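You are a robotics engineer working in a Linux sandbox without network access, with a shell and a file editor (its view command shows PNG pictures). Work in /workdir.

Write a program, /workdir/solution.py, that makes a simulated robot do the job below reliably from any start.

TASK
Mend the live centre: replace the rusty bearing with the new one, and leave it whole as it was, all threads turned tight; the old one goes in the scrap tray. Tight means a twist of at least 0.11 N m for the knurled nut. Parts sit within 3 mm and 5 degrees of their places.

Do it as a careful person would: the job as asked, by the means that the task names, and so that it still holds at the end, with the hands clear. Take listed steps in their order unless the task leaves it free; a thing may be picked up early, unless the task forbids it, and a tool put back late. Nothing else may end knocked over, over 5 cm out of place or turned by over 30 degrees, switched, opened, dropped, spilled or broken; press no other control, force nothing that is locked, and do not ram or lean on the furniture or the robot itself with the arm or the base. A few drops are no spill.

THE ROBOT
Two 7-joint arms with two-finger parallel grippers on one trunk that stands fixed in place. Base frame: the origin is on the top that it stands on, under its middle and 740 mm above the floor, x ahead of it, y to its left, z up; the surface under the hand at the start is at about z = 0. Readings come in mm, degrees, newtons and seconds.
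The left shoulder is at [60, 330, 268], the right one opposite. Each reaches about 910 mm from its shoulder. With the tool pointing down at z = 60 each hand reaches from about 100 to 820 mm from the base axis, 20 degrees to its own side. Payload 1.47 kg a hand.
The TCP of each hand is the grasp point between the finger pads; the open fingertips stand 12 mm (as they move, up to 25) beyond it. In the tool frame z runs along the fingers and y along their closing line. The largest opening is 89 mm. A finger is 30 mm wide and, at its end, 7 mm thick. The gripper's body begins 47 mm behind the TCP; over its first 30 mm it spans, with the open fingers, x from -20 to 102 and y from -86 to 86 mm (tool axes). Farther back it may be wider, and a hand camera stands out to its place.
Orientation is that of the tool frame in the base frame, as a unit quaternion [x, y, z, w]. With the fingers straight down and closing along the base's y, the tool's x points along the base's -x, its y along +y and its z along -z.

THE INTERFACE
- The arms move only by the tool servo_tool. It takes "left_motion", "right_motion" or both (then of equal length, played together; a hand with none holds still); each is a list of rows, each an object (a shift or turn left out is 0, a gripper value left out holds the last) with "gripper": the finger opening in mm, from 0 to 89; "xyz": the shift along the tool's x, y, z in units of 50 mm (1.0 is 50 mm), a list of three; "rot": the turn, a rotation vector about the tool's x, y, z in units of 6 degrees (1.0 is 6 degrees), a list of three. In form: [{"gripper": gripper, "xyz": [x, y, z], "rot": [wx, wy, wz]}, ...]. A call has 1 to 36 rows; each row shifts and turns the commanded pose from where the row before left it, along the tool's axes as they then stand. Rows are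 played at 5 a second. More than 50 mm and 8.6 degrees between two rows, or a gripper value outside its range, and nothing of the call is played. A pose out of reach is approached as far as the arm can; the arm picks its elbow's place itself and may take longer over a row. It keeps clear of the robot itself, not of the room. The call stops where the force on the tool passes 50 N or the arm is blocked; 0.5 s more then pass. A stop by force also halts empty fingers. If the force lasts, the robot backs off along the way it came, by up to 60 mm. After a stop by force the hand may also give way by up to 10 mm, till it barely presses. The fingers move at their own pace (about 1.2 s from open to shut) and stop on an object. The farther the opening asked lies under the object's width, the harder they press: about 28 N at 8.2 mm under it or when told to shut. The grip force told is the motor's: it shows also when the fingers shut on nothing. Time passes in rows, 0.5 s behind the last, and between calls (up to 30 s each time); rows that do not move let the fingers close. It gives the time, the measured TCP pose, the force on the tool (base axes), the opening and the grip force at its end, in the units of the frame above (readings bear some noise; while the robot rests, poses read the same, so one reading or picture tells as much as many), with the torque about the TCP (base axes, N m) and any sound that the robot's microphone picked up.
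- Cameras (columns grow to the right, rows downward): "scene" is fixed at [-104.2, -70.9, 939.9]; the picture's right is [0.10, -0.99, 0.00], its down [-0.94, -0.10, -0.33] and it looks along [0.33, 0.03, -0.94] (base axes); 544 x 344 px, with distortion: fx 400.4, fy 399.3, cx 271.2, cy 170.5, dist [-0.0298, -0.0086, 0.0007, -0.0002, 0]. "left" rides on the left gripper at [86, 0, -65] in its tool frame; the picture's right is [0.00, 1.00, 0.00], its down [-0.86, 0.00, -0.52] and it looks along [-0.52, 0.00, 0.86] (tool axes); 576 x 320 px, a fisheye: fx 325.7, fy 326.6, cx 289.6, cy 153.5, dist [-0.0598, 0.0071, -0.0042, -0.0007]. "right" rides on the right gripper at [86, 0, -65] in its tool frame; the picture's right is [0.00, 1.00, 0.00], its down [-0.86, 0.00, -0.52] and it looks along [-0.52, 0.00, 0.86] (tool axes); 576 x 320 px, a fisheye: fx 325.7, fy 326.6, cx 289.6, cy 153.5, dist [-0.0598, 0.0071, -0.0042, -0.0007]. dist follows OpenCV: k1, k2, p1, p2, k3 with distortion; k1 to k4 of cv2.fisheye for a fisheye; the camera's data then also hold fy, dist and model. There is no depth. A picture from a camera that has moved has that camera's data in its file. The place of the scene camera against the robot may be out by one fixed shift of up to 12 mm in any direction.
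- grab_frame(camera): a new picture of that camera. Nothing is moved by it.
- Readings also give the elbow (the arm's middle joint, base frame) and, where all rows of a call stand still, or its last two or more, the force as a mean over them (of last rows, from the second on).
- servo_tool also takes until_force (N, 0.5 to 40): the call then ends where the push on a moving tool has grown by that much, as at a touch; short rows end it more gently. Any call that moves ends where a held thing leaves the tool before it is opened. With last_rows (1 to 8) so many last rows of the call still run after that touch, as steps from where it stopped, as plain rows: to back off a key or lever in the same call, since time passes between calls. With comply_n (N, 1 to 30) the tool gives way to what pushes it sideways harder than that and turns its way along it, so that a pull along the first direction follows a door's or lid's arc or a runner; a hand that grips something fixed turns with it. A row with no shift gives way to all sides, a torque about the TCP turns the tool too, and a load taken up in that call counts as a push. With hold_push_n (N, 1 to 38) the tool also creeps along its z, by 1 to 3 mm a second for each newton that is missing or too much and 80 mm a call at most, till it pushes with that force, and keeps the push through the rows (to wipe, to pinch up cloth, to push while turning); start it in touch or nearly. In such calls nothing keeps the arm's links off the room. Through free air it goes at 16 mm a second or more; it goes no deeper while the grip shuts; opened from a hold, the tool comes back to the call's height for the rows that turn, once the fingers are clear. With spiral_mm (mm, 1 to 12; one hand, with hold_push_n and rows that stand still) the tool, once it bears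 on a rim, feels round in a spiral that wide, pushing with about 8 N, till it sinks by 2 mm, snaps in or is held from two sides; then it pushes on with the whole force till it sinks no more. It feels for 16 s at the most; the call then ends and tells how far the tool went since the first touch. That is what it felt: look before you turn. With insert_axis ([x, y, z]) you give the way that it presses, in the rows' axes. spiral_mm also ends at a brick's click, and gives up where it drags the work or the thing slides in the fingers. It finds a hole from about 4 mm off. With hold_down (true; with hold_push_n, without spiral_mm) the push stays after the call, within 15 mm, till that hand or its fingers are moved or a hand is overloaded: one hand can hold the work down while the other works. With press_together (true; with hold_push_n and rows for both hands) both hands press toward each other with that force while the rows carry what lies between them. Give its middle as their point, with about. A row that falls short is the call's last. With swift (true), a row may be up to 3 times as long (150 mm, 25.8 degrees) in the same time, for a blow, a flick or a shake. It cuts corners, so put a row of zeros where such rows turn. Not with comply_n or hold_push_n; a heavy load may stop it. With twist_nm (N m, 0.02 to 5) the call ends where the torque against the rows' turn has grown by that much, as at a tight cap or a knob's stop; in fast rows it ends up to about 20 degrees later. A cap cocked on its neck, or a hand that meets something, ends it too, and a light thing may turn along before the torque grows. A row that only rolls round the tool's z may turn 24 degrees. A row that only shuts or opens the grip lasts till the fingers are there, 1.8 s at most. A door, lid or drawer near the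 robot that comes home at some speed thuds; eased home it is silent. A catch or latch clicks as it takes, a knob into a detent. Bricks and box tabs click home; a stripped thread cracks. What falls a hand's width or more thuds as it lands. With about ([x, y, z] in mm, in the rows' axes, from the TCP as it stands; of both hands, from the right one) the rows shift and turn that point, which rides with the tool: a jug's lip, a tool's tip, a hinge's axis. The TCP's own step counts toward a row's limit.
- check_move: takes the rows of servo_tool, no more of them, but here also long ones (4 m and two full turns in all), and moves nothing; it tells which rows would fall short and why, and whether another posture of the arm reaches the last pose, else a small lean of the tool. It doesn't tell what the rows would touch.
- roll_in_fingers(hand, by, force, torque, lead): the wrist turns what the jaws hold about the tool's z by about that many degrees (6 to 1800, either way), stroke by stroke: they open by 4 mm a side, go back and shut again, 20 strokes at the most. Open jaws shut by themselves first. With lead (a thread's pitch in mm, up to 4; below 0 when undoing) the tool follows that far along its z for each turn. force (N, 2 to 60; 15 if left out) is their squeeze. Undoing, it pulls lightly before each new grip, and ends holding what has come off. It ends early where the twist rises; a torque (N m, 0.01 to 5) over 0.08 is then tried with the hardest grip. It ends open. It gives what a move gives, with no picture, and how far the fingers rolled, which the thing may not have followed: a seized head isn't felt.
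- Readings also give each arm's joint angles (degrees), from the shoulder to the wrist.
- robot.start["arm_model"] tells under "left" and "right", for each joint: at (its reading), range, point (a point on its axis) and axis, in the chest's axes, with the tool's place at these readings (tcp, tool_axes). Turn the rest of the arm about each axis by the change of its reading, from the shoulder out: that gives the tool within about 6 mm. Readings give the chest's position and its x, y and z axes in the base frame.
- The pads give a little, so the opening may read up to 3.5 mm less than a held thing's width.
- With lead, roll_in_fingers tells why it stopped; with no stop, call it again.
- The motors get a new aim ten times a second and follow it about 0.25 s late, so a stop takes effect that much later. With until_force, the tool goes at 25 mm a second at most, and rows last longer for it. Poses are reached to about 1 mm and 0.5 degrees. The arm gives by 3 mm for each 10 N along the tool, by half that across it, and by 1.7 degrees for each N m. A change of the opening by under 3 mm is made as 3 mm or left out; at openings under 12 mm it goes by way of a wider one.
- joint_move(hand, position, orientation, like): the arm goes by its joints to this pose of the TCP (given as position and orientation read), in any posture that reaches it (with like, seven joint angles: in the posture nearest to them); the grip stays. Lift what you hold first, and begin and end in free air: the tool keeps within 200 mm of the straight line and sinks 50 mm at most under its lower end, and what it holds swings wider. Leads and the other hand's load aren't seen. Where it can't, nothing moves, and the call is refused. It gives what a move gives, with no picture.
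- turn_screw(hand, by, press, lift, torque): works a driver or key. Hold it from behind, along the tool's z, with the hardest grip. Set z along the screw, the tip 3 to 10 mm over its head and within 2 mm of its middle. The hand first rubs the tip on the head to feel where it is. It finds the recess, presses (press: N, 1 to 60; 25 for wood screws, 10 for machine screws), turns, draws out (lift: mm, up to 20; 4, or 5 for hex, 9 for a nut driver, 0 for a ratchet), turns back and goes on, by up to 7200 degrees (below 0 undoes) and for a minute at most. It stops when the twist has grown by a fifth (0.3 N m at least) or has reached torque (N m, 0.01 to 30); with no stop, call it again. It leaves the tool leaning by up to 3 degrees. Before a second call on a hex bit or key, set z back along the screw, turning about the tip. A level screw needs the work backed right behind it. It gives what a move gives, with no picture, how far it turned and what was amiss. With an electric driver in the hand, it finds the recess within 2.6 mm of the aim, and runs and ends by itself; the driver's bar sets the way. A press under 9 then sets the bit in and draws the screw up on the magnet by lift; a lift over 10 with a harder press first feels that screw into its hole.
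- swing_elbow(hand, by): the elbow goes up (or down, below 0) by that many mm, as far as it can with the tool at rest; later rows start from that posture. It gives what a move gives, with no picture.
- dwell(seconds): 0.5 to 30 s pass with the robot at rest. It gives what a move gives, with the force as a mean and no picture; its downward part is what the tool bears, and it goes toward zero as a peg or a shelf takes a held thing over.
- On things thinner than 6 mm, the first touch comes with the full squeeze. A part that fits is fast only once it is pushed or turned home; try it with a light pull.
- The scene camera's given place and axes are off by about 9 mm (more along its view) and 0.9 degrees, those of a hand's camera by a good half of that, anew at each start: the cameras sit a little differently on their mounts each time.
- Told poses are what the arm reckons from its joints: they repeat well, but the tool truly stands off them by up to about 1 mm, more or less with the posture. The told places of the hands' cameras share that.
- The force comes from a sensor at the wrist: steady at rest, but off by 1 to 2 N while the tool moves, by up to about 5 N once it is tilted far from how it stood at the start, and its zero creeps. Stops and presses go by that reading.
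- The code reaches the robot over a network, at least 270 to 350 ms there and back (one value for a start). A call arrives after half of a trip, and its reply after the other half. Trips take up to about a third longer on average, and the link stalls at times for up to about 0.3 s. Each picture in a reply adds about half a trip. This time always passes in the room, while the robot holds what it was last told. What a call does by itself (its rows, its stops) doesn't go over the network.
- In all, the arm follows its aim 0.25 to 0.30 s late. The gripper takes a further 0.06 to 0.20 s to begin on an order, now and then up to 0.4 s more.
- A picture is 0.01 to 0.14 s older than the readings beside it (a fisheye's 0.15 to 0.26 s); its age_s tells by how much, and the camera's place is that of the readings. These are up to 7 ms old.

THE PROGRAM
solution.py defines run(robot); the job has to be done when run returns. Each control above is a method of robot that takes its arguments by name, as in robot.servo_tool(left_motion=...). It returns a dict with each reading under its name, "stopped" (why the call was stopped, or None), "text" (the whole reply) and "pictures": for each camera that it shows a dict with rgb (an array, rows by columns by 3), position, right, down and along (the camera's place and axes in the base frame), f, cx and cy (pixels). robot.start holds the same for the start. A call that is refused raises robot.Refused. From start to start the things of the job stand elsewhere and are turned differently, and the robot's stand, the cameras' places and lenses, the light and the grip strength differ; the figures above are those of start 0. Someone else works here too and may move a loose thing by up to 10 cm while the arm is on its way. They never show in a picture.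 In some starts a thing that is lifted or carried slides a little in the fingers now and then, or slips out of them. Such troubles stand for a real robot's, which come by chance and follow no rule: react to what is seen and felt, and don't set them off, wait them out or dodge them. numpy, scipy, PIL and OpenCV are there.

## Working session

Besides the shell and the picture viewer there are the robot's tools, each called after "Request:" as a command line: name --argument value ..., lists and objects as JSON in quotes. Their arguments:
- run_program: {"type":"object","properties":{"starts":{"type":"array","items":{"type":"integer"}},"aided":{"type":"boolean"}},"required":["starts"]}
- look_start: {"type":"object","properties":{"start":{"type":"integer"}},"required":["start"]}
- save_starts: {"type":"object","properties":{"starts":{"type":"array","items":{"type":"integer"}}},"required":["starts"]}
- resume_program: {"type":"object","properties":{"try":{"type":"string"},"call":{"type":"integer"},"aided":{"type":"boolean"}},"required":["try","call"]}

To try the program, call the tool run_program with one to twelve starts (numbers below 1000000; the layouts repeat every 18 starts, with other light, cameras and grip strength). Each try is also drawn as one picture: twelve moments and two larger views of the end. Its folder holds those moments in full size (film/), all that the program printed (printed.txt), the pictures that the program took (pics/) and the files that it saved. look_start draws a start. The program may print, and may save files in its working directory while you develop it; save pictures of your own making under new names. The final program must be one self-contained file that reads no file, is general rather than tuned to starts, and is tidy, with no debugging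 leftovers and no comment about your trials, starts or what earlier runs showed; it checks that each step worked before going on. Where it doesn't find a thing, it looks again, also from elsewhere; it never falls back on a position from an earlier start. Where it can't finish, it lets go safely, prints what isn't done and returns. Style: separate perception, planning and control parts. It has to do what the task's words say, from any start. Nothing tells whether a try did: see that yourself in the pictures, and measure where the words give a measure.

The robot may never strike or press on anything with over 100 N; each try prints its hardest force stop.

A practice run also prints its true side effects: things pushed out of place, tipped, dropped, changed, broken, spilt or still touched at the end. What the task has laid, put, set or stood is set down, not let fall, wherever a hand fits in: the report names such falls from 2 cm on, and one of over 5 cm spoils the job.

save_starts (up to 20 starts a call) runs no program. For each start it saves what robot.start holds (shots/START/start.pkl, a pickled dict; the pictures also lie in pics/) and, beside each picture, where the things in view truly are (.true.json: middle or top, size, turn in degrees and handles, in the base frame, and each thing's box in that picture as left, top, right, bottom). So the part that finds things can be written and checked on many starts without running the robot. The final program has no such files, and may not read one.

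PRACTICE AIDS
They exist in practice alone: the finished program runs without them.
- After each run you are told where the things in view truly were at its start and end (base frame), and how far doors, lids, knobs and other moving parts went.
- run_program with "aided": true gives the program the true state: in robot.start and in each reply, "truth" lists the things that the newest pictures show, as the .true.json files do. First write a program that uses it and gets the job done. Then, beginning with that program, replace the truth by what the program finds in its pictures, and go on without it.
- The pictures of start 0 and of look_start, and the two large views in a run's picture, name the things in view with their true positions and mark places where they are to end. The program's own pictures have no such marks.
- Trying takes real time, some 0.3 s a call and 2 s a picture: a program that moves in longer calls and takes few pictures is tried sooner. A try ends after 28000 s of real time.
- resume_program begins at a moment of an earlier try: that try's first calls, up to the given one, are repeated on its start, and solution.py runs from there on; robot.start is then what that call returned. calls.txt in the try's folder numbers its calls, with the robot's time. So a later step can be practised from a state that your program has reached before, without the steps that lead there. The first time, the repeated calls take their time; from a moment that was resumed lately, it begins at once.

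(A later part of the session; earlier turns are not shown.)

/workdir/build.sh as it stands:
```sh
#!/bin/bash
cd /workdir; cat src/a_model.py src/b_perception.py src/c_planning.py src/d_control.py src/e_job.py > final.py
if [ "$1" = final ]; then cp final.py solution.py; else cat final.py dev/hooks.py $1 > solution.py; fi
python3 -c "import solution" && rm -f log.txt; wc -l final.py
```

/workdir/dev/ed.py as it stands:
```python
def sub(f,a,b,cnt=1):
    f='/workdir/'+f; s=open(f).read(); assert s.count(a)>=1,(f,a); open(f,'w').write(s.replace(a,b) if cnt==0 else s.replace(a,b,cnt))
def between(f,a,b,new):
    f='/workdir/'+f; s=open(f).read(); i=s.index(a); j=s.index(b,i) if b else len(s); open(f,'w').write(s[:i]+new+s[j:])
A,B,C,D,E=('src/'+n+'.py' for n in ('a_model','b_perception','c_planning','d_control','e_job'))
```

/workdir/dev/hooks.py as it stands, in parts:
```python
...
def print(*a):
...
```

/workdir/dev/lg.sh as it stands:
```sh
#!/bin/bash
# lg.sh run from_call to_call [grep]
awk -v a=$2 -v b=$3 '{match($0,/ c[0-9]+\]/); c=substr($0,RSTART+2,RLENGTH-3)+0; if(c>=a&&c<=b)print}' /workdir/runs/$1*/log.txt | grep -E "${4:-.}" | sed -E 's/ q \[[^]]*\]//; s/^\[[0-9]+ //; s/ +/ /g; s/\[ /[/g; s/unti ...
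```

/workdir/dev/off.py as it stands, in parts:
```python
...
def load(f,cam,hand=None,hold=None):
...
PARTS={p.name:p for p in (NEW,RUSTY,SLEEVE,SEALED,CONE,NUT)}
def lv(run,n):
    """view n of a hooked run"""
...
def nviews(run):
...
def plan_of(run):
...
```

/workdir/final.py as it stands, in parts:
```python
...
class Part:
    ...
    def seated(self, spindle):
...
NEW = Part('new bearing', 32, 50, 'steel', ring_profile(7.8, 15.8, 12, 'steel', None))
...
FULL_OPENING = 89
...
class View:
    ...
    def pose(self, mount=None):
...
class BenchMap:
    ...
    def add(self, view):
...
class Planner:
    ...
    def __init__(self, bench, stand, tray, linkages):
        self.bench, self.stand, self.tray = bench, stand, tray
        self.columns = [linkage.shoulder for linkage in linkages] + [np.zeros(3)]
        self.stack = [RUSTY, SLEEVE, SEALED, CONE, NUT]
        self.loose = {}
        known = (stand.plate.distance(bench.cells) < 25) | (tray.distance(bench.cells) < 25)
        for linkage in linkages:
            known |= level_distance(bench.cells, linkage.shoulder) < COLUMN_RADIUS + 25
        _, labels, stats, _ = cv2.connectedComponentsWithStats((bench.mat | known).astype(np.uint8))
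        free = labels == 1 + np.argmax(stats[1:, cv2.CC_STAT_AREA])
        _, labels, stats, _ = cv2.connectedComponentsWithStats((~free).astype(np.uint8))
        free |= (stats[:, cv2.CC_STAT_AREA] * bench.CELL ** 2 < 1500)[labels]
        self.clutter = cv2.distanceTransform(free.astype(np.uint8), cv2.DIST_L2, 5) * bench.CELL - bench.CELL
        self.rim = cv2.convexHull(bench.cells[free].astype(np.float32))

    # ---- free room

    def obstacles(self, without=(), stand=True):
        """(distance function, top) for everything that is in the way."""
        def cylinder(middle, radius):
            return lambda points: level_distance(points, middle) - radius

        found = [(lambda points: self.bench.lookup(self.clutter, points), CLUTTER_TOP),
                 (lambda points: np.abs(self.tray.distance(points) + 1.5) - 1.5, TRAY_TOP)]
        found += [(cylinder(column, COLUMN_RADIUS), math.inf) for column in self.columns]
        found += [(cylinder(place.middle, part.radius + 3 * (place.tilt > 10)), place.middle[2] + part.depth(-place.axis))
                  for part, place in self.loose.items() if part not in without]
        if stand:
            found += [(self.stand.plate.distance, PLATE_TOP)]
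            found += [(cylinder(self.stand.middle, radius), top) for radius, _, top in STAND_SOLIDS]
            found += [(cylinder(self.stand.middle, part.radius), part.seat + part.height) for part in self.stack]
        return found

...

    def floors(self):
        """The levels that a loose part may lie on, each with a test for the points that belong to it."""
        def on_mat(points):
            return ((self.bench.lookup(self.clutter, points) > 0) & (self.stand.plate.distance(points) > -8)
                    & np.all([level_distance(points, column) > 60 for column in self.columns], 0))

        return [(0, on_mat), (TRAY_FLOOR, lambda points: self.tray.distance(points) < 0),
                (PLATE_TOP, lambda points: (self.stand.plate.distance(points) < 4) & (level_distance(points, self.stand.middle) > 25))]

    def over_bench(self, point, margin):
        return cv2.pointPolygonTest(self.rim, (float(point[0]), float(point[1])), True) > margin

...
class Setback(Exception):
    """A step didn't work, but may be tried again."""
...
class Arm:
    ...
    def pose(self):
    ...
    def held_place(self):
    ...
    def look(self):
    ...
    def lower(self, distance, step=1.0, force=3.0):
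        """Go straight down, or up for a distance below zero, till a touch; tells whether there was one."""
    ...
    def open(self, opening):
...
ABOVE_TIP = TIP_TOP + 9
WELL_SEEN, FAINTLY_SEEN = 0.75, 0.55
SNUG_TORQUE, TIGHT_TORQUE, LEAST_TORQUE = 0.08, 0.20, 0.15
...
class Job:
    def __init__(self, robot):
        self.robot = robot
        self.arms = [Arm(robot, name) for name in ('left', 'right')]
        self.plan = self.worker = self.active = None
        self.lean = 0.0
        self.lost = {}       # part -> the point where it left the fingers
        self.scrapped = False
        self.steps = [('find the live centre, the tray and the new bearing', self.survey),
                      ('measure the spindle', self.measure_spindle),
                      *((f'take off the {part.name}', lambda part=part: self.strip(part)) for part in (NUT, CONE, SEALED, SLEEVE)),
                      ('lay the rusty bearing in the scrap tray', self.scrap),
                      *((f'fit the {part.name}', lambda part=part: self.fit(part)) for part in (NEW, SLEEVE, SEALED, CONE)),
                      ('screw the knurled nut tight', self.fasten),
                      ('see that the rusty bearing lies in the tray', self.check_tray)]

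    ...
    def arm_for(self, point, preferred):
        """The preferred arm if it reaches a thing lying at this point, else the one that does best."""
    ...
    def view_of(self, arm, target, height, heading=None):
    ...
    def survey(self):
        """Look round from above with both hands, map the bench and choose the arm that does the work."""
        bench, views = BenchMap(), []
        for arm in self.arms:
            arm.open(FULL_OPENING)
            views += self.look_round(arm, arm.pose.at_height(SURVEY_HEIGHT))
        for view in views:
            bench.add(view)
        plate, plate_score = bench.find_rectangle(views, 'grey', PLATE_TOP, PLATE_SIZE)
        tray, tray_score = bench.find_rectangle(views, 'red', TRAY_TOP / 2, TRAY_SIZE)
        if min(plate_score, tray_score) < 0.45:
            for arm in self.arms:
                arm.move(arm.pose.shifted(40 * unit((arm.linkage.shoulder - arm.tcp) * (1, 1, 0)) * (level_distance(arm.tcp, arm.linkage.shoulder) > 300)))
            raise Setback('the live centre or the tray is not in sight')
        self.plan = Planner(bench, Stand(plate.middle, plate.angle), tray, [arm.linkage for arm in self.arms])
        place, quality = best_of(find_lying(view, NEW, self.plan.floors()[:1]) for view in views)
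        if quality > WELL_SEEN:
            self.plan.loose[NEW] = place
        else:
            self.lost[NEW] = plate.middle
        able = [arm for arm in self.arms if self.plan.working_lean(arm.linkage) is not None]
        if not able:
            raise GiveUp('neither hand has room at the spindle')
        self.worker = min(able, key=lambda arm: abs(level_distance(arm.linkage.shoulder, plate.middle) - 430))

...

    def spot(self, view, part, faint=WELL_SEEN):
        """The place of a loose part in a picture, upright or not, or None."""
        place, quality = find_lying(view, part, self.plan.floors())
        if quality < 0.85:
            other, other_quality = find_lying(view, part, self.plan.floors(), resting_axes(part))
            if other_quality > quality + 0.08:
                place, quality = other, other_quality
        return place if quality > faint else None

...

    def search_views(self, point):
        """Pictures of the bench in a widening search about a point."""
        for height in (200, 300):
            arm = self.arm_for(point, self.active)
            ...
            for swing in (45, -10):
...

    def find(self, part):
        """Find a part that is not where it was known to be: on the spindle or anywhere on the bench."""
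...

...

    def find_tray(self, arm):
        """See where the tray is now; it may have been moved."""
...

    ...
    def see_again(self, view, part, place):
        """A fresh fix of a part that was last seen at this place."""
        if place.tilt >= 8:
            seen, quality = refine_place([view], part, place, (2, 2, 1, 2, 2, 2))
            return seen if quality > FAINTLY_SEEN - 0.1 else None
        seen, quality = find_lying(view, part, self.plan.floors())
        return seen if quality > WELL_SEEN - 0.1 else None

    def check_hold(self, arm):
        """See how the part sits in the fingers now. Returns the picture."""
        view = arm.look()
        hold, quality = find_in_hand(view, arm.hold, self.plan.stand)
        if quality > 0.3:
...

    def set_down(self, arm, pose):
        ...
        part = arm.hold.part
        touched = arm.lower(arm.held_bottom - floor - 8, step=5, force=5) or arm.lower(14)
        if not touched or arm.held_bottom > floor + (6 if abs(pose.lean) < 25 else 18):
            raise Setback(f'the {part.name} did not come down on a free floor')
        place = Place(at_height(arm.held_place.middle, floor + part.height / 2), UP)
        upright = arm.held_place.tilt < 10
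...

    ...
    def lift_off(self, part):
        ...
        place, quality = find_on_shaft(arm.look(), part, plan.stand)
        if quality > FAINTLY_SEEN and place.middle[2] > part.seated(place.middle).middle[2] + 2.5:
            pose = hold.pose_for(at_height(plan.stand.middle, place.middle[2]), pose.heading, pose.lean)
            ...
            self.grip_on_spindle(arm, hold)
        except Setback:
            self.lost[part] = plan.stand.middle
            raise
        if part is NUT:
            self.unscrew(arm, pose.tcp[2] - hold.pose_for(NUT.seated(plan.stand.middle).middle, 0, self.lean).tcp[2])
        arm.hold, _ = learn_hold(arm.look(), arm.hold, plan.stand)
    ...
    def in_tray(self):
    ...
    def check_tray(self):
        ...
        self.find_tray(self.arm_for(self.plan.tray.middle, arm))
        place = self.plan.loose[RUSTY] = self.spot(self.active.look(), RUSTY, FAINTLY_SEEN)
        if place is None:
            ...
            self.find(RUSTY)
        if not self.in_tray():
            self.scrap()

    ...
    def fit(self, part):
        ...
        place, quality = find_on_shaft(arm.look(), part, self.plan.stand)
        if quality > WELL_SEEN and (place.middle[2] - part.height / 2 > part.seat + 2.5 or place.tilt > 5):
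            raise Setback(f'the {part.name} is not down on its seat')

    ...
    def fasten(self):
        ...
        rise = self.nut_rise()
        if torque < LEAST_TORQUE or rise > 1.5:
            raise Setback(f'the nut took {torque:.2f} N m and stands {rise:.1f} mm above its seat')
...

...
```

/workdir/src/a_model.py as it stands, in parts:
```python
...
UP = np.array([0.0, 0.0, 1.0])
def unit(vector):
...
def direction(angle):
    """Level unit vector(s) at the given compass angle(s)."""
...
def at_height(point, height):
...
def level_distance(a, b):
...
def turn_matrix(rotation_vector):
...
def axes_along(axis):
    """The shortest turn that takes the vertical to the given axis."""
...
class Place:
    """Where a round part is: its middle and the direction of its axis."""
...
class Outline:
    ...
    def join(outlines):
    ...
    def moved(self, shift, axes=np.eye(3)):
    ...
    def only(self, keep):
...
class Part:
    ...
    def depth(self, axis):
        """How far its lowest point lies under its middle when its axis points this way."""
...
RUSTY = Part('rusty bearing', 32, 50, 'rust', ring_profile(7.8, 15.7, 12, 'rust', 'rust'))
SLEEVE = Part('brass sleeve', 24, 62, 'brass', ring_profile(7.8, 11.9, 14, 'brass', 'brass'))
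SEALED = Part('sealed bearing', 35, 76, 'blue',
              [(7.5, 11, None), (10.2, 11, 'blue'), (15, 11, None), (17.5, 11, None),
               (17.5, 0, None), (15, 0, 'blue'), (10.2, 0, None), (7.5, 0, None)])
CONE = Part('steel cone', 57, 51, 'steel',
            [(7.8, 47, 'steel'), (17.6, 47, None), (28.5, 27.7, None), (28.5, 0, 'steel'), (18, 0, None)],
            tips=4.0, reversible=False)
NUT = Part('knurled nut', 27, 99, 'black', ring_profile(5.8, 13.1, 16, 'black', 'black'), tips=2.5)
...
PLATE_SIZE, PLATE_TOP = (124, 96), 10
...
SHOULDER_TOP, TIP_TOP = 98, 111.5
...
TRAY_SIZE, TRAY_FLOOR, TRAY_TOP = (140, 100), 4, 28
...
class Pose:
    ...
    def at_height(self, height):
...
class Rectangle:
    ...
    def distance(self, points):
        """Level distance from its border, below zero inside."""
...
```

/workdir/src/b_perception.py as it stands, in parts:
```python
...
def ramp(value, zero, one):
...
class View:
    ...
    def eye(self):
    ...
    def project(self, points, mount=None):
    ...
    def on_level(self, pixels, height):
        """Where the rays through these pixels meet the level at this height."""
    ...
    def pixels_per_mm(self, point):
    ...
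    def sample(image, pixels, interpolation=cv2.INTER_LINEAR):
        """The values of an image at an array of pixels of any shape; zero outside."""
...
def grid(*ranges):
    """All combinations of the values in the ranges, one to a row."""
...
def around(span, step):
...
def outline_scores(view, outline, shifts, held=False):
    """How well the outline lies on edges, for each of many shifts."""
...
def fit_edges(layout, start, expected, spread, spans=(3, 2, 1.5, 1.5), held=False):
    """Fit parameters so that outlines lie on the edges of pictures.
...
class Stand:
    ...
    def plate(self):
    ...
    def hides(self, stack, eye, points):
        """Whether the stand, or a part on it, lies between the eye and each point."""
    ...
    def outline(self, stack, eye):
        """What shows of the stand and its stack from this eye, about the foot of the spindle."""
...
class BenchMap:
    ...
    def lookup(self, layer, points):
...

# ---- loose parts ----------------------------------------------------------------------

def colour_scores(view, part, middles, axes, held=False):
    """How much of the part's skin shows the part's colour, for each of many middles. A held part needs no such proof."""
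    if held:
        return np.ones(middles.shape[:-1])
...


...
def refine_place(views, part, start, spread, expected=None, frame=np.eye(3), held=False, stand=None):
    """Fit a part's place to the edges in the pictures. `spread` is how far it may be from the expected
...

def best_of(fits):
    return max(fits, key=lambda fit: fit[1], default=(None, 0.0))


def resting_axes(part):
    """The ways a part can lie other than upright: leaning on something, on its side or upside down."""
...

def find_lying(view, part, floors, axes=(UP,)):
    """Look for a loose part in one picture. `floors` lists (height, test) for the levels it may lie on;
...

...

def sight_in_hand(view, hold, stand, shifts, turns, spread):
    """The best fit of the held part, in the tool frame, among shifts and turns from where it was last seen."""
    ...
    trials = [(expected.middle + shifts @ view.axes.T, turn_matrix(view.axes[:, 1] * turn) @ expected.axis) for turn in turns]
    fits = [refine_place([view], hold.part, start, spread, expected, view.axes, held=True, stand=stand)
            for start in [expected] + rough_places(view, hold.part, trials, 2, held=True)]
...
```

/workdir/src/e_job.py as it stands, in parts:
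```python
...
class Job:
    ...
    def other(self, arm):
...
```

```bash
cd /workdir && python3 - <<'EOF'
exec(open('dev/ed.py').read())
between(B,'def colour_scores','def best_of','''def colour_scores(view, part, middles, axes):
    """How much of the part's skin shows the part's colour, for each of many middles."""
    points = middles[..., None, :] + part.skin @ axes.T
    pixels = view.project(points)
    facing = (unit(view.eye - points) * (part.skin_normals @ axes.T)).sum(-1)
    weights = ramp(facing, 0.15, 0.4) * view.sample(view.beyond_hand, pixels)
    return (weights * view.sample(view.colours[part.colour], pixels)).sum(-1) / (weights.sum(-1) + 0.5)


def surround_scores(view, part, middles, axes, plate):
    """How much bare floor shows round the part, for each of many middles; what is out of view counts half."""
    pixels = view.project(middles[..., None, :] + part.outline.points[::2] @ axes.T)
    outward = direction(np.arange(18) * 20.0)[:, :2]
    ring = np.take_along_axis(pixels, np.argmax(pixels @ outward.T, -2)[..., None], -2)
    ring = ring + outward * (2.5 + 3 * view.pixels_per_mm(middles))[..., None, None]
    floor = np.where(plate.distance(view.on_level(ring, PLATE_TOP)) < 3, 1 - view.sample(view.colours[part.colour], ring),
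                     np.maximum(view.sample(view.colours['mat'], ring), view.sample(view.colours['red'], ring)))
    shown = view.sample(view.beyond_hand, ring)
    return (shown * floor + 0.5 * (1 - shown)).mean(-1)


def rough_places(view, part, trials, count, held=False, plate=None):
    """The best few of many trial places, given as (middles, axis) pairs, no two of them alike."""
    ranked = []
    for middles, axis in trials:
        axes = axes_along(axis)
        scores = np.ones(len(middles)) if held else colour_scores(view, part, middles, axes)
        keep = np.argsort(-scores)[:min(4000, (scores > 0.3).sum())]
        if len(keep):
            middles, scores = middles[keep], scores[keep]
            scores *= outline_scores(view, part.outline.moved(np.zeros(3), axes), middles, held)
            if plate:
                scores *= surround_scores(view, part, middles, axes, plate) ** 2
            ranked += [(scores[i], Place(middles[i], axis)) for i in np.argsort(-scores)[:200]]
    chosen = []
    for _, place in sorted(ranked, key=lambda entry: -entry[0]):
        if all(np.linalg.norm(place.middle - other.middle) > 4 or place.axis @ other.axis < 0.9 for other in chosen):
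            chosen.append(place)
            if len(chosen) == count:
                break
    return chosen


def fit_place(views, part, start, spread, stand, expected=None, frame=np.eye(3), held=False):
    """Fit a part's place to the edges in the pictures. `spread` is how far it may be from the expected
    place: along the axes of `frame`, then about them. Returns the place and its share of edges found."""
    expected = expected or start
    base = axes_along(start.axis)
    outlines = [part.outline.only(~stand.hides([], view.eye, part.outline.moved(start.middle, base).points)) for view in views]

    def placed(p):
        return start.middle + frame @ p[:3], turn_matrix(frame @ p[3:]) @ base

    prior = np.r_[(expected.middle - start.middle) @ frame, np.degrees(np.cross(start.axis, expected.axis)) @ frame]
    found, edges = fit_edges(lambda p: [(view, outline.moved(*placed(p)), None) for view, outline in zip(views, outlines)],
                             np.zeros(6), prior, spread, held=held)
    middle, axes = placed(found)
    return Place(middle, axes[:, 2]), edges


def fit_lying(views, part, start, spread, stand):
    """Fit a loose part. The quality, up to 1, asks for its colour, its edges and bare floor round it."""
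    place, edges = fit_place(views, part, start, spread, stand)
    axes = axes_along(place.axis)
    colour = np.mean([colour_scores(view, part, place.middle, axes) for view in views])
    surround = np.mean([surround_scores(view, part, place.middle, axes, stand.plate) for view in views])
    return place, float(ramp(colour, 0.15, 0.5) * (ramp(edges, 0.1, 0.9) + ramp(surround, 0.55, 0.97)) / 2)


''')
between(B,'def find_lying','def sight_in_hand','''def find_lying(view, part, floors, stand, stack, axes=(UP,)):
    """Look for a loose part in one picture. `floors` lists (height, test) for the levels it may lie on;
    the test tells which points belong to that level."""
    colour = cv2.blur(view.colours[part.colour] * view.beyond_hand, (3, 3))
    reach = 2 * round(part.radius * view.pixels_per_mm(at_height(view.tcp, 0))) + 1
    rows, columns = np.nonzero(cv2.dilate(colour, np.ones((reach, reach), np.uint8))[::2, ::2] > 0.5)
    trials = []
    for height, contains in floors if len(rows) else []:
        pixels = 2.0 * np.c_[columns, rows]
        points = view.on_level(pixels, height + part.height / 2)
        keep = contains(points) & (level_distance(points, view.eye) < 1.8 * view.eye[2])
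        pixels = pixels[keep][~stand.hides(stack, view.eye, points[keep])]
        trials += [(view.on_level(pixels, height + part.depth(axis)), axis) for axis in axes if len(pixels)]
    spread, count = (UPRIGHT_SPREAD, 3) if len(axes) == 1 else (TUMBLED_SPREAD, 8)
    return best_of(fit_lying([view], part, place, spread, stand) for place in rough_places(view, part, trials, count, plate=stand.plate))


def find_on_shaft(view, part, stand):
    """Look for a part anywhere along the spindle, from its seat to the very tip."""
    heights = np.arange(part.seat, TIP_TOP + 1, 0.8) + part.height / 2
    middles = at_height(stand.middle, 0) + grid(around(1, 1), around(1, 1), heights)
    fits = [fit_place([view], part, place, (0.3, 0.3, 3, 1, 1, 0.1), stand) for place in rough_places(view, part, [(middles, UP)], 3)]
    return best_of((place, edges * float(ramp(colour_scores(view, part, place.middle, axes_along(place.axis)), 0.15, 0.5)))
                   for place, edges in fits)


''')
sub(B,"refine_place([view], hold.part, start, spread, expected, view.axes, held=True, stand=stand)","fit_place([view], hold.part, start, spread, stand, expected, view.axes, held=True)")
sub(B,"# ---- loose parts ----------------------------------------------------------------------\n","""# ---- loose parts ----------------------------------------------------------------------

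UPRIGHT_SPREAD, TUMBLED_SPREAD = (5, 5, 0.5, 0.1, 0.1, 0.1), (5, 5, 2, 15, 15, 15)

""")
between(C,"    def floors(self):","    def over_bench",'''    def floors(self, near=np.zeros(2), within=math.inf):
        """The levels that a loose part may lie on, each with a test for the points that belong to it."""
        def on_mat(points):
            return ((self.bench.lookup(self.clutter, points) > 0) & (self.stand.plate.distance(points) > -8)
                    & np.all([level_distance(points, column) > 60 for column in self.columns[:2]], 0))

        def on_plate(points):
            return (self.stand.plate.distance(points) < 4) & (level_distance(points, self.stand.middle) > 25)

        levels = (0, on_mat), (TRAY_FLOOR, lambda points: self.tray.distance(points) < 0), (PLATE_TOP, on_plate)
        return [(height, lambda points, test=test: test(points) & (level_distance(points, near) < within)) for height, test in levels]

''')
sub(C,"""        self.rim = cv2.convexHull(bench.cells[free].astype(np.float32))
""","""        self.rim = cv2.convexHull(bench.cells[free].astype(np.float32))
        airy = free | np.any([level_distance(bench.cells, column) < 200 for column in self.columns], 0)
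        airy = cv2.fillConvexPoly(np.zeros(bench.SHAPE, np.uint8), cv2.convexHull(cv2.findNonZero(airy.astype(np.uint8))), 1)
        self.wall = cv2.distanceTransform(airy, cv2.DIST_L2, 5) * bench.CELL - bench.CELL
""")
sub(C,"""CLUTTER_TOP),
""","""CLUTTER_TOP),
                 (lambda points: self.bench.lookup(self.wall, points), math.inf),
""")
EOF
cat > dev/t8.py <<'EOF'
exec(open('/workdir/dev/off.py').read())
R=[]
for run in sys.argv[2:]:
    plan=plan_of(run); seen=[]
    for n in nviews(run):
        v=lv(run,n); key=np.r_[v.tcp,100*v.axes[:2,0]]
        stand,stack=(v.stand,v.stack) if n>10 else (plan.stand,plan.stack)
        if level_distance(v.tcp,stand.middle)<10 and v.tcp[2]<200 and not v.hold and n>17:
            for pi,p in enumerate(PARTS.values()):
                t=v.truth.get(p.name); pl,q=find_on_shaft(v,p,stand)
                on=bool(t) and level_distance(np.array(t['centre']),stand.middle)<5
                R.append((run,n,pi,2,on,(pl.middle[2]-t['centre'][2]) if on and pl else 999,q,0,*(pl.middle if pl else (0,0,0)),p in stack,len(stack) and stack[-1] is p))
        if any(np.abs(key-k).max()<8 for k in seen): continue
        seen.append(key)
        if len(seen)>70: break
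        for pi,p in enumerate(PARTS.values()):
            if v.hold and v.hold.part is p: continue
            t=v.truth.get(p.name)
            vis=bool(t) and t['centre'][2]<30 and v.sample(v.beyond_hand,v.project(p.outline.points+t['centre'])).min()>.9 and level_distance(np.array(t['centre']),v.eye)<1.7*v.eye[2]
            for axes in ((UP,),resting_axes(p)) if len(seen)%6==pi else ((UP,),):
                pl,q=find_lying(v,p,plan.floors(),stand,stack,axes)
                err=np.linalg.norm(pl.middle-t['centre']) if t and pl else 999
                R.append((run,n,pi,len(axes)==1,vis,err,q,v.pixels_per_mm(pl.middle) if pl else 0,*(pl.middle if pl else (0,0,0)),pl.tilt if pl else 0,0))
pickle.dump(R,open(f'/tmp/f{sys.argv[1]}.pkl','wb'))
EOF
cat > dev/t9.py <<'EOF'
import pickle,glob,numpy as np
np.set_printoptions(suppress=True,linewidth=220,precision=2)
R=sum((pickle.load(open(f,'rb')) for f in glob.glob('/tmp/f?.pkl')),[]); X=np.array([r[1:] for r in R],float)
def show(tag,idx): print('  ',tag,'; '.join(f"{R[i][0][-7:]} v{R[i][1]} {X[i,5]:.2f} e{min(X[i,4],99):.0f} {X[i,7:10].round().astype(int)}{'' if X[i,2] else 'T'}" for i in idx))
for pi,nm in enumerate('NEW RUSTY SLEEVE SEALED CONE NUT'.split()):
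    m=X[:,1]==pi; V=m&(X[:,2]==1)&(X[:,3]==1); T=V&(X[:,4]<12); F=m&(X[:,2]<2)&(X[:,4]>25)
    print(nm,'visible',V.sum(),'hit',T.sum(),'q',np.percentile(X[T,5],[0,5,20,50]))
    show('low',np.nonzero(V)[0][np.argsort((X[:,5]*T)[V])][:3]); show('false',np.nonzero(F)[0][np.argsort(-X[F,5])][:3])
    S=m&(X[:,2]==2); T=S&(X[:,3]==1)&(X[:,11]==1); F=S&(X[:,3]==0)&(X[:,10]==0)
    if T.any(): print('   shaft true',np.percentile(X[T,5],[0,50,100]),'dz',np.percentile(X[T,4],[0,50,100]),'false',np.sort(X[F,5])[-3:])
EOF
export OMP_NUM_THREADS=1 OPENBLAS_NUM_THREADS=1; time (python3 dev/t8.py 0 017_start0 & python3 dev/t8.py 1 017_start5; wait); python3 dev/t9.py
```

```text
NEW visible 48 hit 48 q [0.56 0.84 0.9  0.94]
   low _start0 v14 0.56 e5 [346 -11   6]; _start0 v63 0.82 e1 [348  -8   6]; _start0 v54 0.83 e2 [348  -8   6]
   false _start0 v37 0.70 e99 [303 172   6]; _start5 v68 0.68 e66 [213  96  23]T; _start0 v29 0.65 e99 [225 172  13]T
   shaft true [0.72 0.72 0.72] dz [-0.35 -0.35 -0.35] false [0.57 0.58 0.63]
RUSTY visible 33 hit 33 q [0.67 0.71 0.81 0.9 ]
   low _start0 v57 0.67 e7 [ 152 -129    6]; _start0 v58 0.71 e9 [ 151 -131    6]; _start0 v75 0.71 e8 [ 152 -129    6]
   false _start5 v7 0.40 e99 [ 184 -204   20]T; _start0 v32 0.22 e44 [193  33  26]T; _start5 v44 0.13 e99 [ 167 -181   10]
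   shaft true [0.83 0.84 0.85] dz [1.27 1.38 1.48] false [0. 0. 0.]
SLEEVE visible 17 hit 17 q [0.27 0.45 0.65 0.82]
   low _start0 v57 0.27 e1 [128 147   7]; _start0 v86 0.49 e4 [130 152   7]; _start0 v87 0.61 e3 [127 145   7]
   false _start5 v86 0.23 e99 [ 245 -648   12]T; _start0 v8 0.17 e99 [ 380 -657   13]T; _start0 v4 0.15 e99 [ 670 -342    7]
   shaft true [0.76 0.76 0.82] dz [-0.06  1.44  4.2 ] false [0. 0. 0.]
SEALED visible 18 hit 16 q [0.77 0.78 0.99 1.  ]
   low _start0 v86 0.08 e99 [ 541 -302    5]; _start0 v85 0.00 e99 [0 0 0]; _start0 v81 0.77 e4 [308 169   5]
   false _start0 v71 0.44 e99 [ 549 -288    5]; _start0 v83 0.28 e99 [ 757 -608    5]; _start5 v18 0.28 e99 [-10 -54   5]
   shaft true [0.92 0.93 0.95] dz [-0.59 -0.06  1.32] false [0. 0. 0.]
CONE visible 27 hit 27 q [0.76 0.77 0.82 0.97]
   low _start0 v56 0.76 e2 [ 281 -108   24]; _start0 v79 0.77 e3 [ 281 -108   24]; _start0 v87 0.78 e2 [ 281 -106   24]
   false _start5 v10 0.90 e99 [312  96  29]T; _start0 v10 0.86 e99 [350 -40  32]T; _start0 v73 0.82 e99 [376  64  23]
   shaft true [0.   0.79 0.83] dz [  0.51   2.41 999.  ] false [0.43 0.45 0.55]
NUT visible 21 hit 20 q [0.32 0.52 0.74 0.86]
   low _start0 v86 0.26 e99 [232  15  18]; _start0 v87 0.32 e9 [221 164   8]; _start0 v85 0.53 e3 [220 171   8]
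   false _start5 v11 0.86 e99 [238 -91  15]T; _start0 v68 0.81 e99 [275  75  15]T; _start5 v25 0.80 e99 [277  -4  15]T
   shaft true [0.62 0.67 0.77] dz [-0.53 -0.11  1.45] false [0. 0. 0.]
real	4m24.767s
user	8m1.495s
sys	0m13.478s
```

```bash
cd /workdir && python3 - <<'EOF'
exec(open('dev/ed.py').read())
sub(E,"WELL_SEEN, FAINTLY_SEEN = 0.75, 0.55","WELL_SEEN, FAINTLY_SEEN = 0.78, 0.5")
sub(E,"        self.scrapped = False\n","        self.missed = set()  # parts that the fingers looked for on the spindle in vain\n")
sub(E,"best_of(find_lying(view, NEW, self.plan.floors()[:1]) for view in views)","best_of(self.sight(view, NEW) for view in views)")
between(E,"    def spot(self","    def search_views",'''    def sight(self, view, part, axes=(UP,), **where):
        return find_lying(view, part, self.plan.floors(**where), self.plan.stand, self.plan.stack, axes)

    def spot(self, view, part, **where):
        """The likeliest place of a loose part in a picture, upright or not, and its quality."""
        place, quality = self.sight(view, part, **where)
        if quality < 0.88:
            other, other_quality = self.sight(view, part, resting_axes(part), **where)
            if other_quality > quality + 0.06:
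                return other, other_quality
        return place, quality

    def inspect(self, part, point):
        """Look closely at the point, from two sides unless the part plainly stands there. Returns place and quality."""
        arm = self.arm_for(point, self.active)
        views = [self.view_of(arm, point, 150)]
        place, quality = self.spot(views[0], part, near=point, within=45)
        if quality < FAINTLY_SEEN or quality > 0.88 and place.tilt < 3:
            return place, quality
        twist = arm.linkage.twist(arm.tcp, arm.pose.heading)
        views.append(self.view_of(arm, place.middle, 150, arm.pose.heading - math.copysign(100, twist)))
        starts = [place, self.spot(views[1], part, near=point, within=45)[0]]
        return best_of(fit_lying(views, part, start, TUMBLED_SPREAD, self.plan.stand) for start in starts if start)

''')
between(E,"    def find(self","    def find_tray",'''    def search_bench(self, part, point):
        """The place of a part on the bench, or None. A doubtful find counts only once the search is over."""
        finds = []
        for view in self.search_views(point):
            guess, quality = self.spot(view, part)
            if quality > FAINTLY_SEEN + 0.1 and all(level_distance(guess.middle, old) > 25 for old, _ in finds):
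                try:
                    finds.append((guess.middle, self.inspect(part, guess.middle)))
                except Setback:
                    finds.append((guess.middle, (None, 0.0)))
                if finds[-1][1][1] > WELL_SEEN:
                    break
        place, quality = best_of(fit for _, fit in finds)
        return place if quality > FAINTLY_SEEN + 0.1 else None

    def find(self, part):
        """Find a part that is not where it was known to be: on the spindle or anywhere on the bench."""
        plan, point = self.plan, self.lost[part]
        self.active.open(FULL_OPENING)
        if part in plan.stack:
            plan.stack.remove(part)
        by_spindle = level_distance(point, plan.stand.middle) < 25
        on_shaft = by_spindle and part not in self.missed and self.see_on_shaft(part)
        place = None if on_shaft else self.search_bench(part, point)
        if place:
            plan.loose[part] = place
        elif by_spindle:
            plan.stack.append(part)
        else:
            raise Setback(f'the {part.name} is nowhere to be seen')
        self.missed.discard(part)
        del self.lost[part]

    def see_on_shaft(self, part):
        """The place of the part on the spindle if it is seen there, else None. Bare steel can pass for the spindle itself."""
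        arm, stand = self.worker, self.plan.stand
        place, quality = find_on_shaft(self.view_of(arm, stand.middle, 165), part, stand)
        return place if quality > (0.62 if part.colour == 'steel' else 0.35) else None

''')
between(E,"        if place.tilt >= 8:\n            seen, quality = refine_place","    def check_hold",'''        if place.tilt >= 8:
            seen, quality = fit_lying([view], part, place, (2, 2, 1, 2, 2, 2), self.plan.stand)
            return seen if quality > FAINTLY_SEEN - 0.1 else None
        for within, least in ((10, FAINTLY_SEEN + 0.1), (160, WELL_SEEN)):
            seen, quality = self.sight(view, part, near=place.middle, within=within)
            if quality > least:
                return seen
        return None

''')
between(E,"        touched = arm.lower(arm.held_bottom - floor - 8","        place = Place(at_height(arm.held_place",'''        touched = arm.lower(arm.held_bottom - floor - 10, step=5, force=5) or arm.lower(16)
        if arm.held_bottom > floor + 4:
            self.check_hold(arm)
        if not touched or arm.held_bottom > floor + (6 if abs(pose.lean) < 25 else 18):
            self.plan.blocked.append(arm.held_place.middle)
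            raise Setback(f'the {part.name} did not come down on a free floor')
''')
sub(C,"        self.loose = {}\n","        self.loose = {}    # part -> its place on the bench\n        self.blocked = []  # points where something unseen was felt\n")
sub(C,"        if stand:\n            found +=","        found += [(cylinder(point, 15), 15) for point in self.blocked]\n        if stand:\n            found +=")
sub(E,"if quality > FAINTLY_SEEN and place.middle[2] > part.seated(place.middle).middle[2] + 2.5:","if quality > FAINTLY_SEEN and place.middle[2] - part.height / 2 > part.seat + (2.5 if part is NUT else 6):")
sub(E,"""        except Setback:
            self.lost[part] = plan.stand.middle
            raise
""","""        except Setback:
            self.lost[part] = plan.stand.middle
            self.missed.add(part)
            raise
""")
between(E,"        place = self.plan.loose[RUSTY] = self.spot(","        if not self.in_tray():",'''        place, quality = self.sight(self.active.look(), RUSTY, near=self.plan.tray.middle, within=90)
        if quality > FAINTLY_SEEN:
            self.plan.loose[RUSTY] = place
        else:
            self.plan.loose.pop(RUSTY, None)
            self.lost[RUSTY] = self.plan.tray.middle
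            self.find(RUSTY)
''')
sub(E,"if quality > WELL_SEEN and (place.middle[2] - part.height / 2 > part.seat + 2.5 or place.tilt > 5):","if quality > WELL_SEEN and place.middle[2] - part.height / 2 > part.seat + 6:")
sub(E,"or rise > 1.5:","or rise > 2.5:")
EOF
grep -n refine_place src/*.py; ./build.sh; python3 -m pyflakes final.py 2>&1 | head
```

```text
1848 final.py
python3.13: No module named pyflakes
```

Request:
run_program --starts '[0,11,2,6]' --aided true

```text
start 0: the program ran to its end; ended at 1095 s after 463 calls; force stops 0; side effects: none; picture: runs/018_start0/film.png
truly, at the start (base frame, mm): new bearing middle [349.0, -7.0, 6.0], turned -149.0 degrees; steel cone middle [225.0, 40.0, 74.0], turned -90.0 degrees; knurled nut middle [225.0, 40.0, 107.0], turned -90.0 degrees; centre scrap top [155.0, -136.0, 4.0], turned -71.0 degrees; leaflet middle [534.0, -14.0, 133.0], turned -90.0 degrees; scrap tray middle [155.0, -136.0, 14.0], turned -71.0 degrees; bearing box middle [580.0, -290.0, 11.0], turned -104.0 degrees
truly, at the end (base frame, mm): steel cone middle [225.0, 40.0, 74.0], turned -90.0 degrees; knurled nut middle [225.0, 40.0, 107.0], turned -76.0 degrees; rusty bearing middle [158.0, -127.0, 10.0], turned -127.0 degrees; centre scrap top [155.0, -136.0, 4.0], turned -71.0 degrees; scrap tray middle [155.0, -136.0, 14.0], turned -71.0 degrees; turned collar middle [590.0, -800.0, 28.0], turned 90.0 degrees
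truly, parts that move: tool box lid turns from 0 (shut) to 105 (open) degrees: -0 at the start, -0 to -0 on the way, -0 at the end
[480 c199] Trying to fit the new bearing: the new bearing slipped out of the fingers.
[656 c292] Trying to fit the sealed bearing: the sealed bearing does not go down the spindle.
[777 c356] Trying to screw the knurled nut tight: the knurled nut slipped out of the fingers.
[1055 c446] The nut was turned tight with 0.23 N m.
[1088 c461] The live centre is mended and the rusty bearing lies in the scrap tray.

start 11: the program ran to its end; ended at 1462 s after 675 calls; force stops 0; side effects: none; picture: runs/018_start11/film.png
truly, at the start (base frame, mm): new bearing middle [286.0, 268.0, 6.0], turned -162.0 degrees; steel cone middle [175.0, 290.0, 74.0], turned -90.0 degrees; knurled nut middle [175.0, 290.0, 107.0], turned -90.0 degrees; centre scrap top [211.0, 85.0, 4.0], turned 147.0 degrees; leaflet middle [461.0, 300.0, 133.0], turned -95.0 degrees; bearing box middle [530.0, -40.0, 11.0], turned -104.0 degrees; scrap tray middle [211.0, 85.0, 14.0], turned 147.0 degrees; tool box lid middle [569.0, 760.0, 167.0], turned to -0.0 degrees (shut 0.0, open 105.0)
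truly, at the end (base frame, mm): new bearing middle [175.0, 290.0, 56.0], turned 71.0 degrees; steel cone middle [175.0, 290.0, 74.0], turned -55.0 degrees; knurled nut middle [175.0, 290.0, 107.0], turned -69.0 degrees; rusty bearing middle [205.0, 89.0, 10.0], turned -54.0 degrees; centre scrap top [211.0, 85.0, 4.0], turned 147.0 degrees; scrap tray middle [211.0, 85.0, 14.0], turned 147.0 degrees; leaflet middle [461.0, 300.0, 133.0], turned -95.0 degrees
truly, parts that move: tool box lid turns from 0 (shut) to 105 (open) degrees: -0 at the start, -0 to -0 on the way, -0 at the end
[598 c273] Trying to take off the brass sleeve: the brass sleeve slipped out of the fingers.
[780 c362] Trying to fit the brass sleeve: the fingers shut to 12 mm, not on the brass sleeve.
[809 c378] Trying to fit the brass sleeve: the brass sleeve slipped out of the fingers.
[947 c445] Trying to fit the sealed bearing: the sealed bearing slipped out of the fingers.
[1446 c668] The nut was turned tight with 0.24 N m.
[1454 c673] The live centre is mended and the rusty bearing lies in the scrap tray.

start 2: the program ran to its end; ended at 1035 s after 409 calls; force stops 1, the hardest at 54 N; side effects: none; picture: runs/018_start2/film.png
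truly, at the start (base frame, mm): new bearing middle [379.0, 218.0, 6.0], turned -165.0 degrees; steel cone middle [329.0, 293.0, 74.0], turned -135.0 degrees; knurled nut middle [329.0, 293.0, 107.0], turned -135.0 degrees; centre scrap top [116.0, 138.0, 4.0], turned 111.0 degrees; leaflet middle [518.0, 144.0, 133.0], turned -138.0 degrees; bearing box middle [346.0, -191.0, 11.0], turned -149.0 degrees
truly, at the end (base frame, mm): steel cone middle [329.0, 293.0, 74.0], turned -133.0 degrees; knurled nut middle [329.0, 293.0, 107.0], turned 29.0 degrees; rusty bearing middle [121.0, 128.0, 10.0], turned -137.0 degrees; centre scrap top [116.0, 138.0, 4.0], turned 111.0 degrees; scrap tray middle [116.0, 138.0, 14.0], turned 111.0 degrees
[1001 c395] The nut was turned tight with 0.25 N m.
[1027 c407] The live centre is mended and the rusty bearing lies in the scrap tray.

start 6: the program ran to its end; ended at 1093 s after 413 calls; force stops 0; side effects: none; picture: runs/018_start6/film.png
truly, at the start (base frame, mm): new bearing middle [257.0, -306.0, 6.0], turned -106.0 degrees; steel cone middle [225.0, -160.0, 74.0], turned -90.0 degrees; knurled nut middle [225.0, -160.0, 107.0], turned -90.0 degrees; centre scrap top [235.0, -494.0, 4.0], turned -68.0 degrees; bearing box middle [580.0, -490.0, 11.0], turned -104.0 degrees; leaflet middle [519.0, -186.0, 133.0], turned -109.0 degrees; scrap tray middle [235.0, -494.0, 14.0], turned -68.0 degrees
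truly, at the end (base frame, mm): steel cone middle [225.0, -160.0, 74.0], turned -89.0 degrees; knurled nut middle [225.0, -160.0, 107.0], turned -70.0 degrees; rusty bearing middle [226.0, -495.0, 10.0], turned -168.0 degrees; centre scrap top [235.0, -494.0, 4.0], turned -68.0 degrees; tool box lid middle [619.0, 310.0, 167.0], turned to -0.0 degrees (shut 0.0, open 105.0); scrap tray middle [235.0, -494.0, 14.0], turned -68.0 degrees; tool box middle [620.0, 310.0, 62.0], turned -88.0 degrees
truly, parts that move: tool box lid turns from 0 (shut) to 105 (open) degrees: -0 at the start, -0 to -0 on the way, -0 at the end
[1055 c397] The nut was turned tight with 0.26 N m.
[1085 c411] The live centre is mended and the rusty bearing lies in the scrap tray.
```

```bash
cd /workdir; grep -n 'stops so far' runs/018_start2/log.txt | head -1 | cut -c1-20; c=$(grep 'stops so far' runs/018_start2/log.txt | head -1 | sed -E 's/.* c([0-9]+)\].*/\1/'); grep -B7 -A5 -m1 'stops so far' runs/018_start2/log.txt | sed -E 's/ +/ /g' | cut -c1-210; echo; dev/lg.sh 018_start0 190 212 | cut -c1-165
```

```text
28:[44 c24]      joi
[35 c22] = find_lying v6 new bearing -> (P[376.8 222.3 6. ]t0@-20 0.80) TRUE[379.0, 218.0, 6.0]t0 0.2s
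[35 c22] = find_lying v7 new bearing -> (P[ 450.9 -212.3 6. ]t0@140 0.24) TRUE[379.0, 218.0, 6.0]t0 0.2s
[35 c22] = find_lying v8 new bearing -> (P[ 48.3 180.6 10. ]t0@108 0.44) TRUE[379.0, 218.0, 6.0]t0 0.2s
[35 c22] = find_lying v9 new bearing -> (P[379.5 216. 6. ]t0@-81 0.97) TRUE[379.0, 218.0, 6.0]t0 0.2s
[35 c22] = find_lying v10 new bearing -> (P[376.3 215.4 6. ]t0@-99 0.97) TRUE[379.0, 218.0, 6.0]t0 0.2s
[35 c22] > attempt measure the spindle .
[41 c23] joint r 0 [455.8 -86.5 435.8] h-28 l0.3 F [-0.3 0.1 0.2] Tz -0.01 op 88.8 q [34 -1 -3 84 1 94 59] 
[44 c24] joint r 0 [ 494.8 -182.6 441. ] h10 l2.2 F [-2.5 0.2 0. ] Tz -0.17 op 88.8 q [ 94 -8 -71 85 -4 95 13] stopped (right hand): the force on the tool passed ['stops so far: 1, the hardest at 54 N']
[49 c26] servo l 19 [299. 242. 259.7] h-120 l-0.0 F [ 0.4 -0.8 0.4] Tz 0.0 op 88.8 q [ -4 -48 18 149 14 79 -114] ['stops so far: 1, the hardest at 54 N']
[49 c27] = align_stand v11 -> ([329.8 290.2 -1.4]a45.3 0.87) 0.2s
[57 c29] servo l 28 [379.9 290.7 260.2] h0 l-0.2 F [ 0.2 -0.4 0.1] Tz 0.0 op 88.8 q [-43 -41 40 138 25 77 -17] ['stops so far: 1, the hardest at 54 N']
[57 c30] = align_stand v12 -> ([331.2 294.3 -0.8]a45.0 0.89) 0.2s
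[62 c32] servo l 16 [330.9 342. 259.7] h100 l-0.0 F [ 0.1 -0.3 0.1] Tz 0.0 op 88.8 q [-66 -63 42 144 36 91 58] ['stops so far: 1, the hardest at 54 N']

c190] = find_lying v40 new bearing -> (P[347.7 -7.1 6.1]t0@56 0.94) TRUE[349.0, -7.0, 6.0]t0
c191] r 4 [347.4 -6.9 44.3] h60 l0.3 F [0.2 -0.3 -0.4] Tz 0.01 op 47.5 
c192] r 9 {'uf': 5} [347.5 -6.9 26.8] h60 l0.4 F [0.1 -0.2 -0.1] Tz 0.01 op 47.5 
c193] r 3 [347.6 -6.9 26.9] h60 l0.3 F [0.3 -0.3 0. ] Tz 0.02 op 32.0 
c194] = learn_hold v41 -> (H[-0.2 0. 20.7]u0.4s[-0.4 -0.9 20.7]u0.0 0.71) TRUE[348.0, -6.0, 6.0]t0inhand[0.9 -0.2 20.9]
c195] r 17 {'uf': 20} [347.4 -6.8 86.4] h60 l0.4 F [0.1 -0.4 -1. ] Tz 0.01 op 32.0 
c196] r 3 [347.4 -6.9 86.4] h60 l0.4 F [0.1 -0.4 -0.9] Tz 0.02 op 32.0 
c197] = find_in_hand v42 -> (H[-0.2 0. 20.7]u0.4s[-0.4 -0.9 20.7]u0.0 0.75) TRUE[347.0, -6.0, 65.0]t0inhand[0.4 -0.8 21.4]
c199] r 21 [304.9 14.5 147.3] h62 l0.2 F [0.5 -0.4 -0.5] Tz 0.01 op 17.5 STOP10 held thing lef ['heard: thud']
c199] !! Trying to fit the new bearing: the new bearing slipped out of the fingers.
c200] r 2 [304.8 14.5 147.2] h62 l0.2 F [0.6 -0.6 -0.4] Tz 0.01 op 47.5 
c200] > line_up new bearing
c200] > find new bearing
c201] r 2 [304.8 14.5 147.1] h62 l0.2 F [0.7 -0.6 -0.4] Tz 0.01 op 88.8 
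c203] r 19 [304.4 39.5 200.3] h60 l-0.2 F [0.3 0. -0.7] Tz 0.02 op 88.8 
c204] = find_lying v43 new bearing -> (P[328.9 5. 6. ]t0@28 0.95) TRUE[330.0, 6.0, 6.0]t0
c206] r 17 [328.5 4.5 149.7] h60 l0.1 F [0. -0.3 -0.4] Tz 0.02 op 88.8 
c207] = find_lying v44 new bearing -> (P[329. 5.4 6. ]t0@19 0.94) TRUE[330.0, 6.0, 6.0]t0
c207] = inspect new bearing -> (P[329. 5.4 6. ]t0@19 0.94) TRUE[330.0, 6.0, 6.0]t0
c207] > pick new bearing right
c208] r 2 [328.6 4.5 149.8] h60 l0.1 F [0.2 -0.4 -0.4] Tz 0.01 op 47.5 
c210] r 17 [329.5 5.7 86. ] h60 l0.1 F [0.2 -0.2 -0.2] Tz 0.01 op 47.5 
c211] = find_lying v45 new bearing -> (P[329.4 5.9 6.1]t0@59 0.93) TRUE[330.0, 6.0, 6.0]t0
c212] r 4 [329.7 6.1 43.6] h60 l0.1 F [0.6 -0.2 -0.4] Tz 0.01 op 47.5 
```

```bash
cd /workdir && dev/lg.sh 018_start0 252 293 | cut -c1-165 | grep -v '^c[0-9]*\] r 3 \[.*F \[-\?0\.[0-9]* -\?0\.'; echo; dev/lg.sh 018_start0 350 375 '=|!!|STOP|left'| cut -c1-165
```

```text
c252] r 17 [307.6 171.5 86.4] h60 l0.1 F [0. -0.1 -0.5] Tz 0.02 op 50.8 
c253] = find_lying v55 sealed bearing -> (P[307.9 171.3 5.4]t0@1 1.00) TRUE[309.0, 172.0, 6.0]t0
c254] r 4 [307.9 171.3 42. ] h60 l0.1 F [-0.1 -0.4 -0.2] Tz 0.01 op 50.8 
c255] r 9 {'uf': 5} [307.8 171.8 26. ] h60 l0.1 F [0.1 -0.5 -0.5] Tz 0.02 op 50.8 
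c257] = learn_hold v56 -> (H[-0.4 0. 20.6]u0.1s[0.3 -1.2 20.6]u0.5 0.88) TRUE[308.0, 173.0, 6.0]t0inhand[1.2 -0.4 20.2]
c258] r 17 {'uf': 20} [307.9 171.5 86.1] h60 l0.1 F [0.3 -0.4 -0.9] Tz 0.01 op 34.3 
c260] = find_in_hand v57 -> (H[-0.4 0. 20.6]u0.1s[0.3 -1.2 20.6]u0.5 0.82) TRUE[308.0, 173.0, 65.0]t0inhand[1.3 -0.6 21. ]
c262] r 21 [225.2 40.8 146.5] h66 l-0.3 F [0.2 -0.3 -0.7] Tz 0.02 op 34.3 
c263] = find_in_hand v58 -> (H[-0.4 0. 20.6]u0.1s[0.3 -1.2 20.6]u0.5 0.83) TRUE[225.0, 42.0, 126.0]t0inhand[1.1 -0.6 20.5]
c263] = align_stand v58 -> ([223.7 39.3 -0.2]a90.0 0.72)
c267] > thread_on right 76
c268] r 32 {'uf': 5} [225. 39.6 122.9] h66 l-0.1 F [-0.2 -0.7 -0.5] Tz 0.02 op 34.3 STOP15 force on the t 
c269] = find_in_hand v59 -> (H[-0.4 0. 20.6]u0.1s[0.3 -1.2 20.6]u0.5 0.86) TRUE[225.0, 41.0, 102.0]t1inhand[1.3 -0.5 20.9]
c270] r 4 [225.1 39.6 122.9] h66 l-0.1 F [-0.5 -1.7 2.2] Tz 0.02 op 34.3 
c271] r 4 [224.8 40.3 123.7] h66 l-0.1 F [0.2 -0.6 -0.5] Tz 0.01 op 34.3 
c272] r 20 {'uf': 5} [224.8 40.2 123.2] h66 l-0.1 F [0.3 0. -0.7] Tz 0.01 op 34.3 STOP3 force on the to 
c273] = find_in_hand v60 -> (H[-0.4 0. 20.6]u0.1s[0.3 -1.2 20.6]u0.5 0.86) TRUE[225.0, 41.0, 102.0]t3inhand[0.8 -0.1 21.2]
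c274] r 4 [225.1 40. 122.8] h66 l0.0 F [0.7 -0.9 0.9] Tz 0.02 op 34.3 
c275] r 7 [225.5 40.9 126. ] h66 l-0.1 F [0.3 -0.3 -0.9] Tz 0.02 op 34.3 
c276] r 21 {'uf': 5} [225.8 40.7 122.3] h66 l-0.1 F [-0.1 -0.3 -0.7] Tz 0.02 op 34.3 STOP5 force on the to 
c277] = find_in_hand v61 -> (H[-2.7 0. 22.2]u11.4s[-2. -1.1 22.2]u11.9 0.93) TRUE[226.0, 42.0, 102.0]t9inhand[1.3 -0.3 20.3]
c278] r 4 [226. 40.6 122. ] h66 l0.0 F [0.4 -1.2 1.2] Tz 0.01 op 34.3 
c279] r 4 [225.7 41.1 122.6] h66 l-0.2 F [-0.3 -2.5 -1.2] Tz 0.02 op 34.3 
c280] r 16 {'uf': 5} [226. 41.2 122.2] h66 l-0.1 F [-0.4 -1.4 -0.2] Tz 0.01 op 34.0 STOP4 force on the to 
c281] = find_in_hand v62 -> (H[-2.7 0. 22.2]u11.4s[-2. -1.1 22.2]u11.9 0.89) TRUE[226.0, 42.0, 102.0]t9inhand[0.8 -0.3 20.2]
c282] r 4 [226.1 41. 121.8] h66 l0.0 F [-0.1 -1.8 2.1] Tz 0.02 op 34.0 
c283] r 10 {'uf': 20} [225.4 41.5 150.1] h66 l-0.1 F [0.4 -0.4 -0.7] Tz 0.02 op 34.0 
c284] > lay_aside right
c286] r 19 [308.1 169.9 88.4] h60 l11.8 F [0.1 -0.1 -0.9] Tz 0.03 op 34.0 
c286] > set_down right [308.2 170.2 27.8]h60l11
c287] = find_in_hand v63 -> (H[-2.7 0. 22.2]u11.4s[-2. -1.1 22.2]u11.9 0.84) TRUE[310.0, 174.0, 68.0]t3inhand[0.2 -0.5 20.9]
c288] r 13 {'uf': 5} [308.6 170.4 38.3] h60 l11.8 F [-0.2 -0.4 -0.7] Tz 0.02 op 34.0 
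c289] r 18 {'uf': 3.0} [309.1 170.6 27. ] h60 l11.8 F [0. -0.3 0.1] Tz 0.03 op 34.0 STOP14 force on the t 
c290] r 2 [309.1 170.6 26.9] h60 l11.8 F [0.1 0. -0.4] Tz 0.02 op 51.2 
c291] r 4 [308.8 171.2 82.5] h60 l11.7 F [0.2 -0.5 -0.5] Tz 0.03 op 51.2 
c292] = find_lying v64 sealed bearing -> (P[309.7 174.2 5.3]t0@-114 1.00) TRUE[311.0, 175.0, 6.0]t0
c292] !! Trying to fit the sealed bearing: the sealed bearing does not go down the spindle.
c292] > line_up sealed bearing
c292] > pick sealed bearing right

c351] = find_lying v79 knurled nut -> (P[219.8 172.5 7.9]t0@-109 0.87) TRUE[221.0, 174.0, 8.0]t0
c355] = learn_hold v80 -> (H[-0.4 -0. 19.7]u-0.1s[-0.7 -1.2 19.7]u-1.0 0.88) TRUE[220.0, 174.0, 8.0]t0inhand[0.9 -0.8 19.7]
c356] r 18 {'uf': 20} [220. 173.1 61.5] h70 l0.0 F [-0.2 -0.4 -0.2] Tz 0.01 op 12.9 STOP9 held thing left 
c356] !! Trying to screw the knurled nut tight: the knurled nut slipped out of the fingers.
c362] = find_lying v81 knurled nut -> (P[224.1 172. 8. ]t0@89 0.92) TRUE[225.0, 173.0, 8.0]t0
c365] = find_lying v82 knurled nut -> (P[224. 172.1 8. ]t0@-162 0.93) TRUE[225.0, 173.0, 8.0]t0
c365] = inspect knurled nut -> (P[224. 172.1 8. ]t0@-162 0.93) TRUE[225.0, 173.0, 8.0]t0
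c369] = find_lying v83 knurled nut -> (P[224. 172. 7.9]t0@-124 0.87) TRUE[225.0, 173.0, 8.0]t0
c375] = learn_hold v84 -> (H[-0.4 -0. 19. ]u0.2s[-0.3 -1.2 19. ]u-0.9 0.83) TRUE[224.0, 173.0, 8.0]t0inhand[0.5 -0.6 19.2]
```

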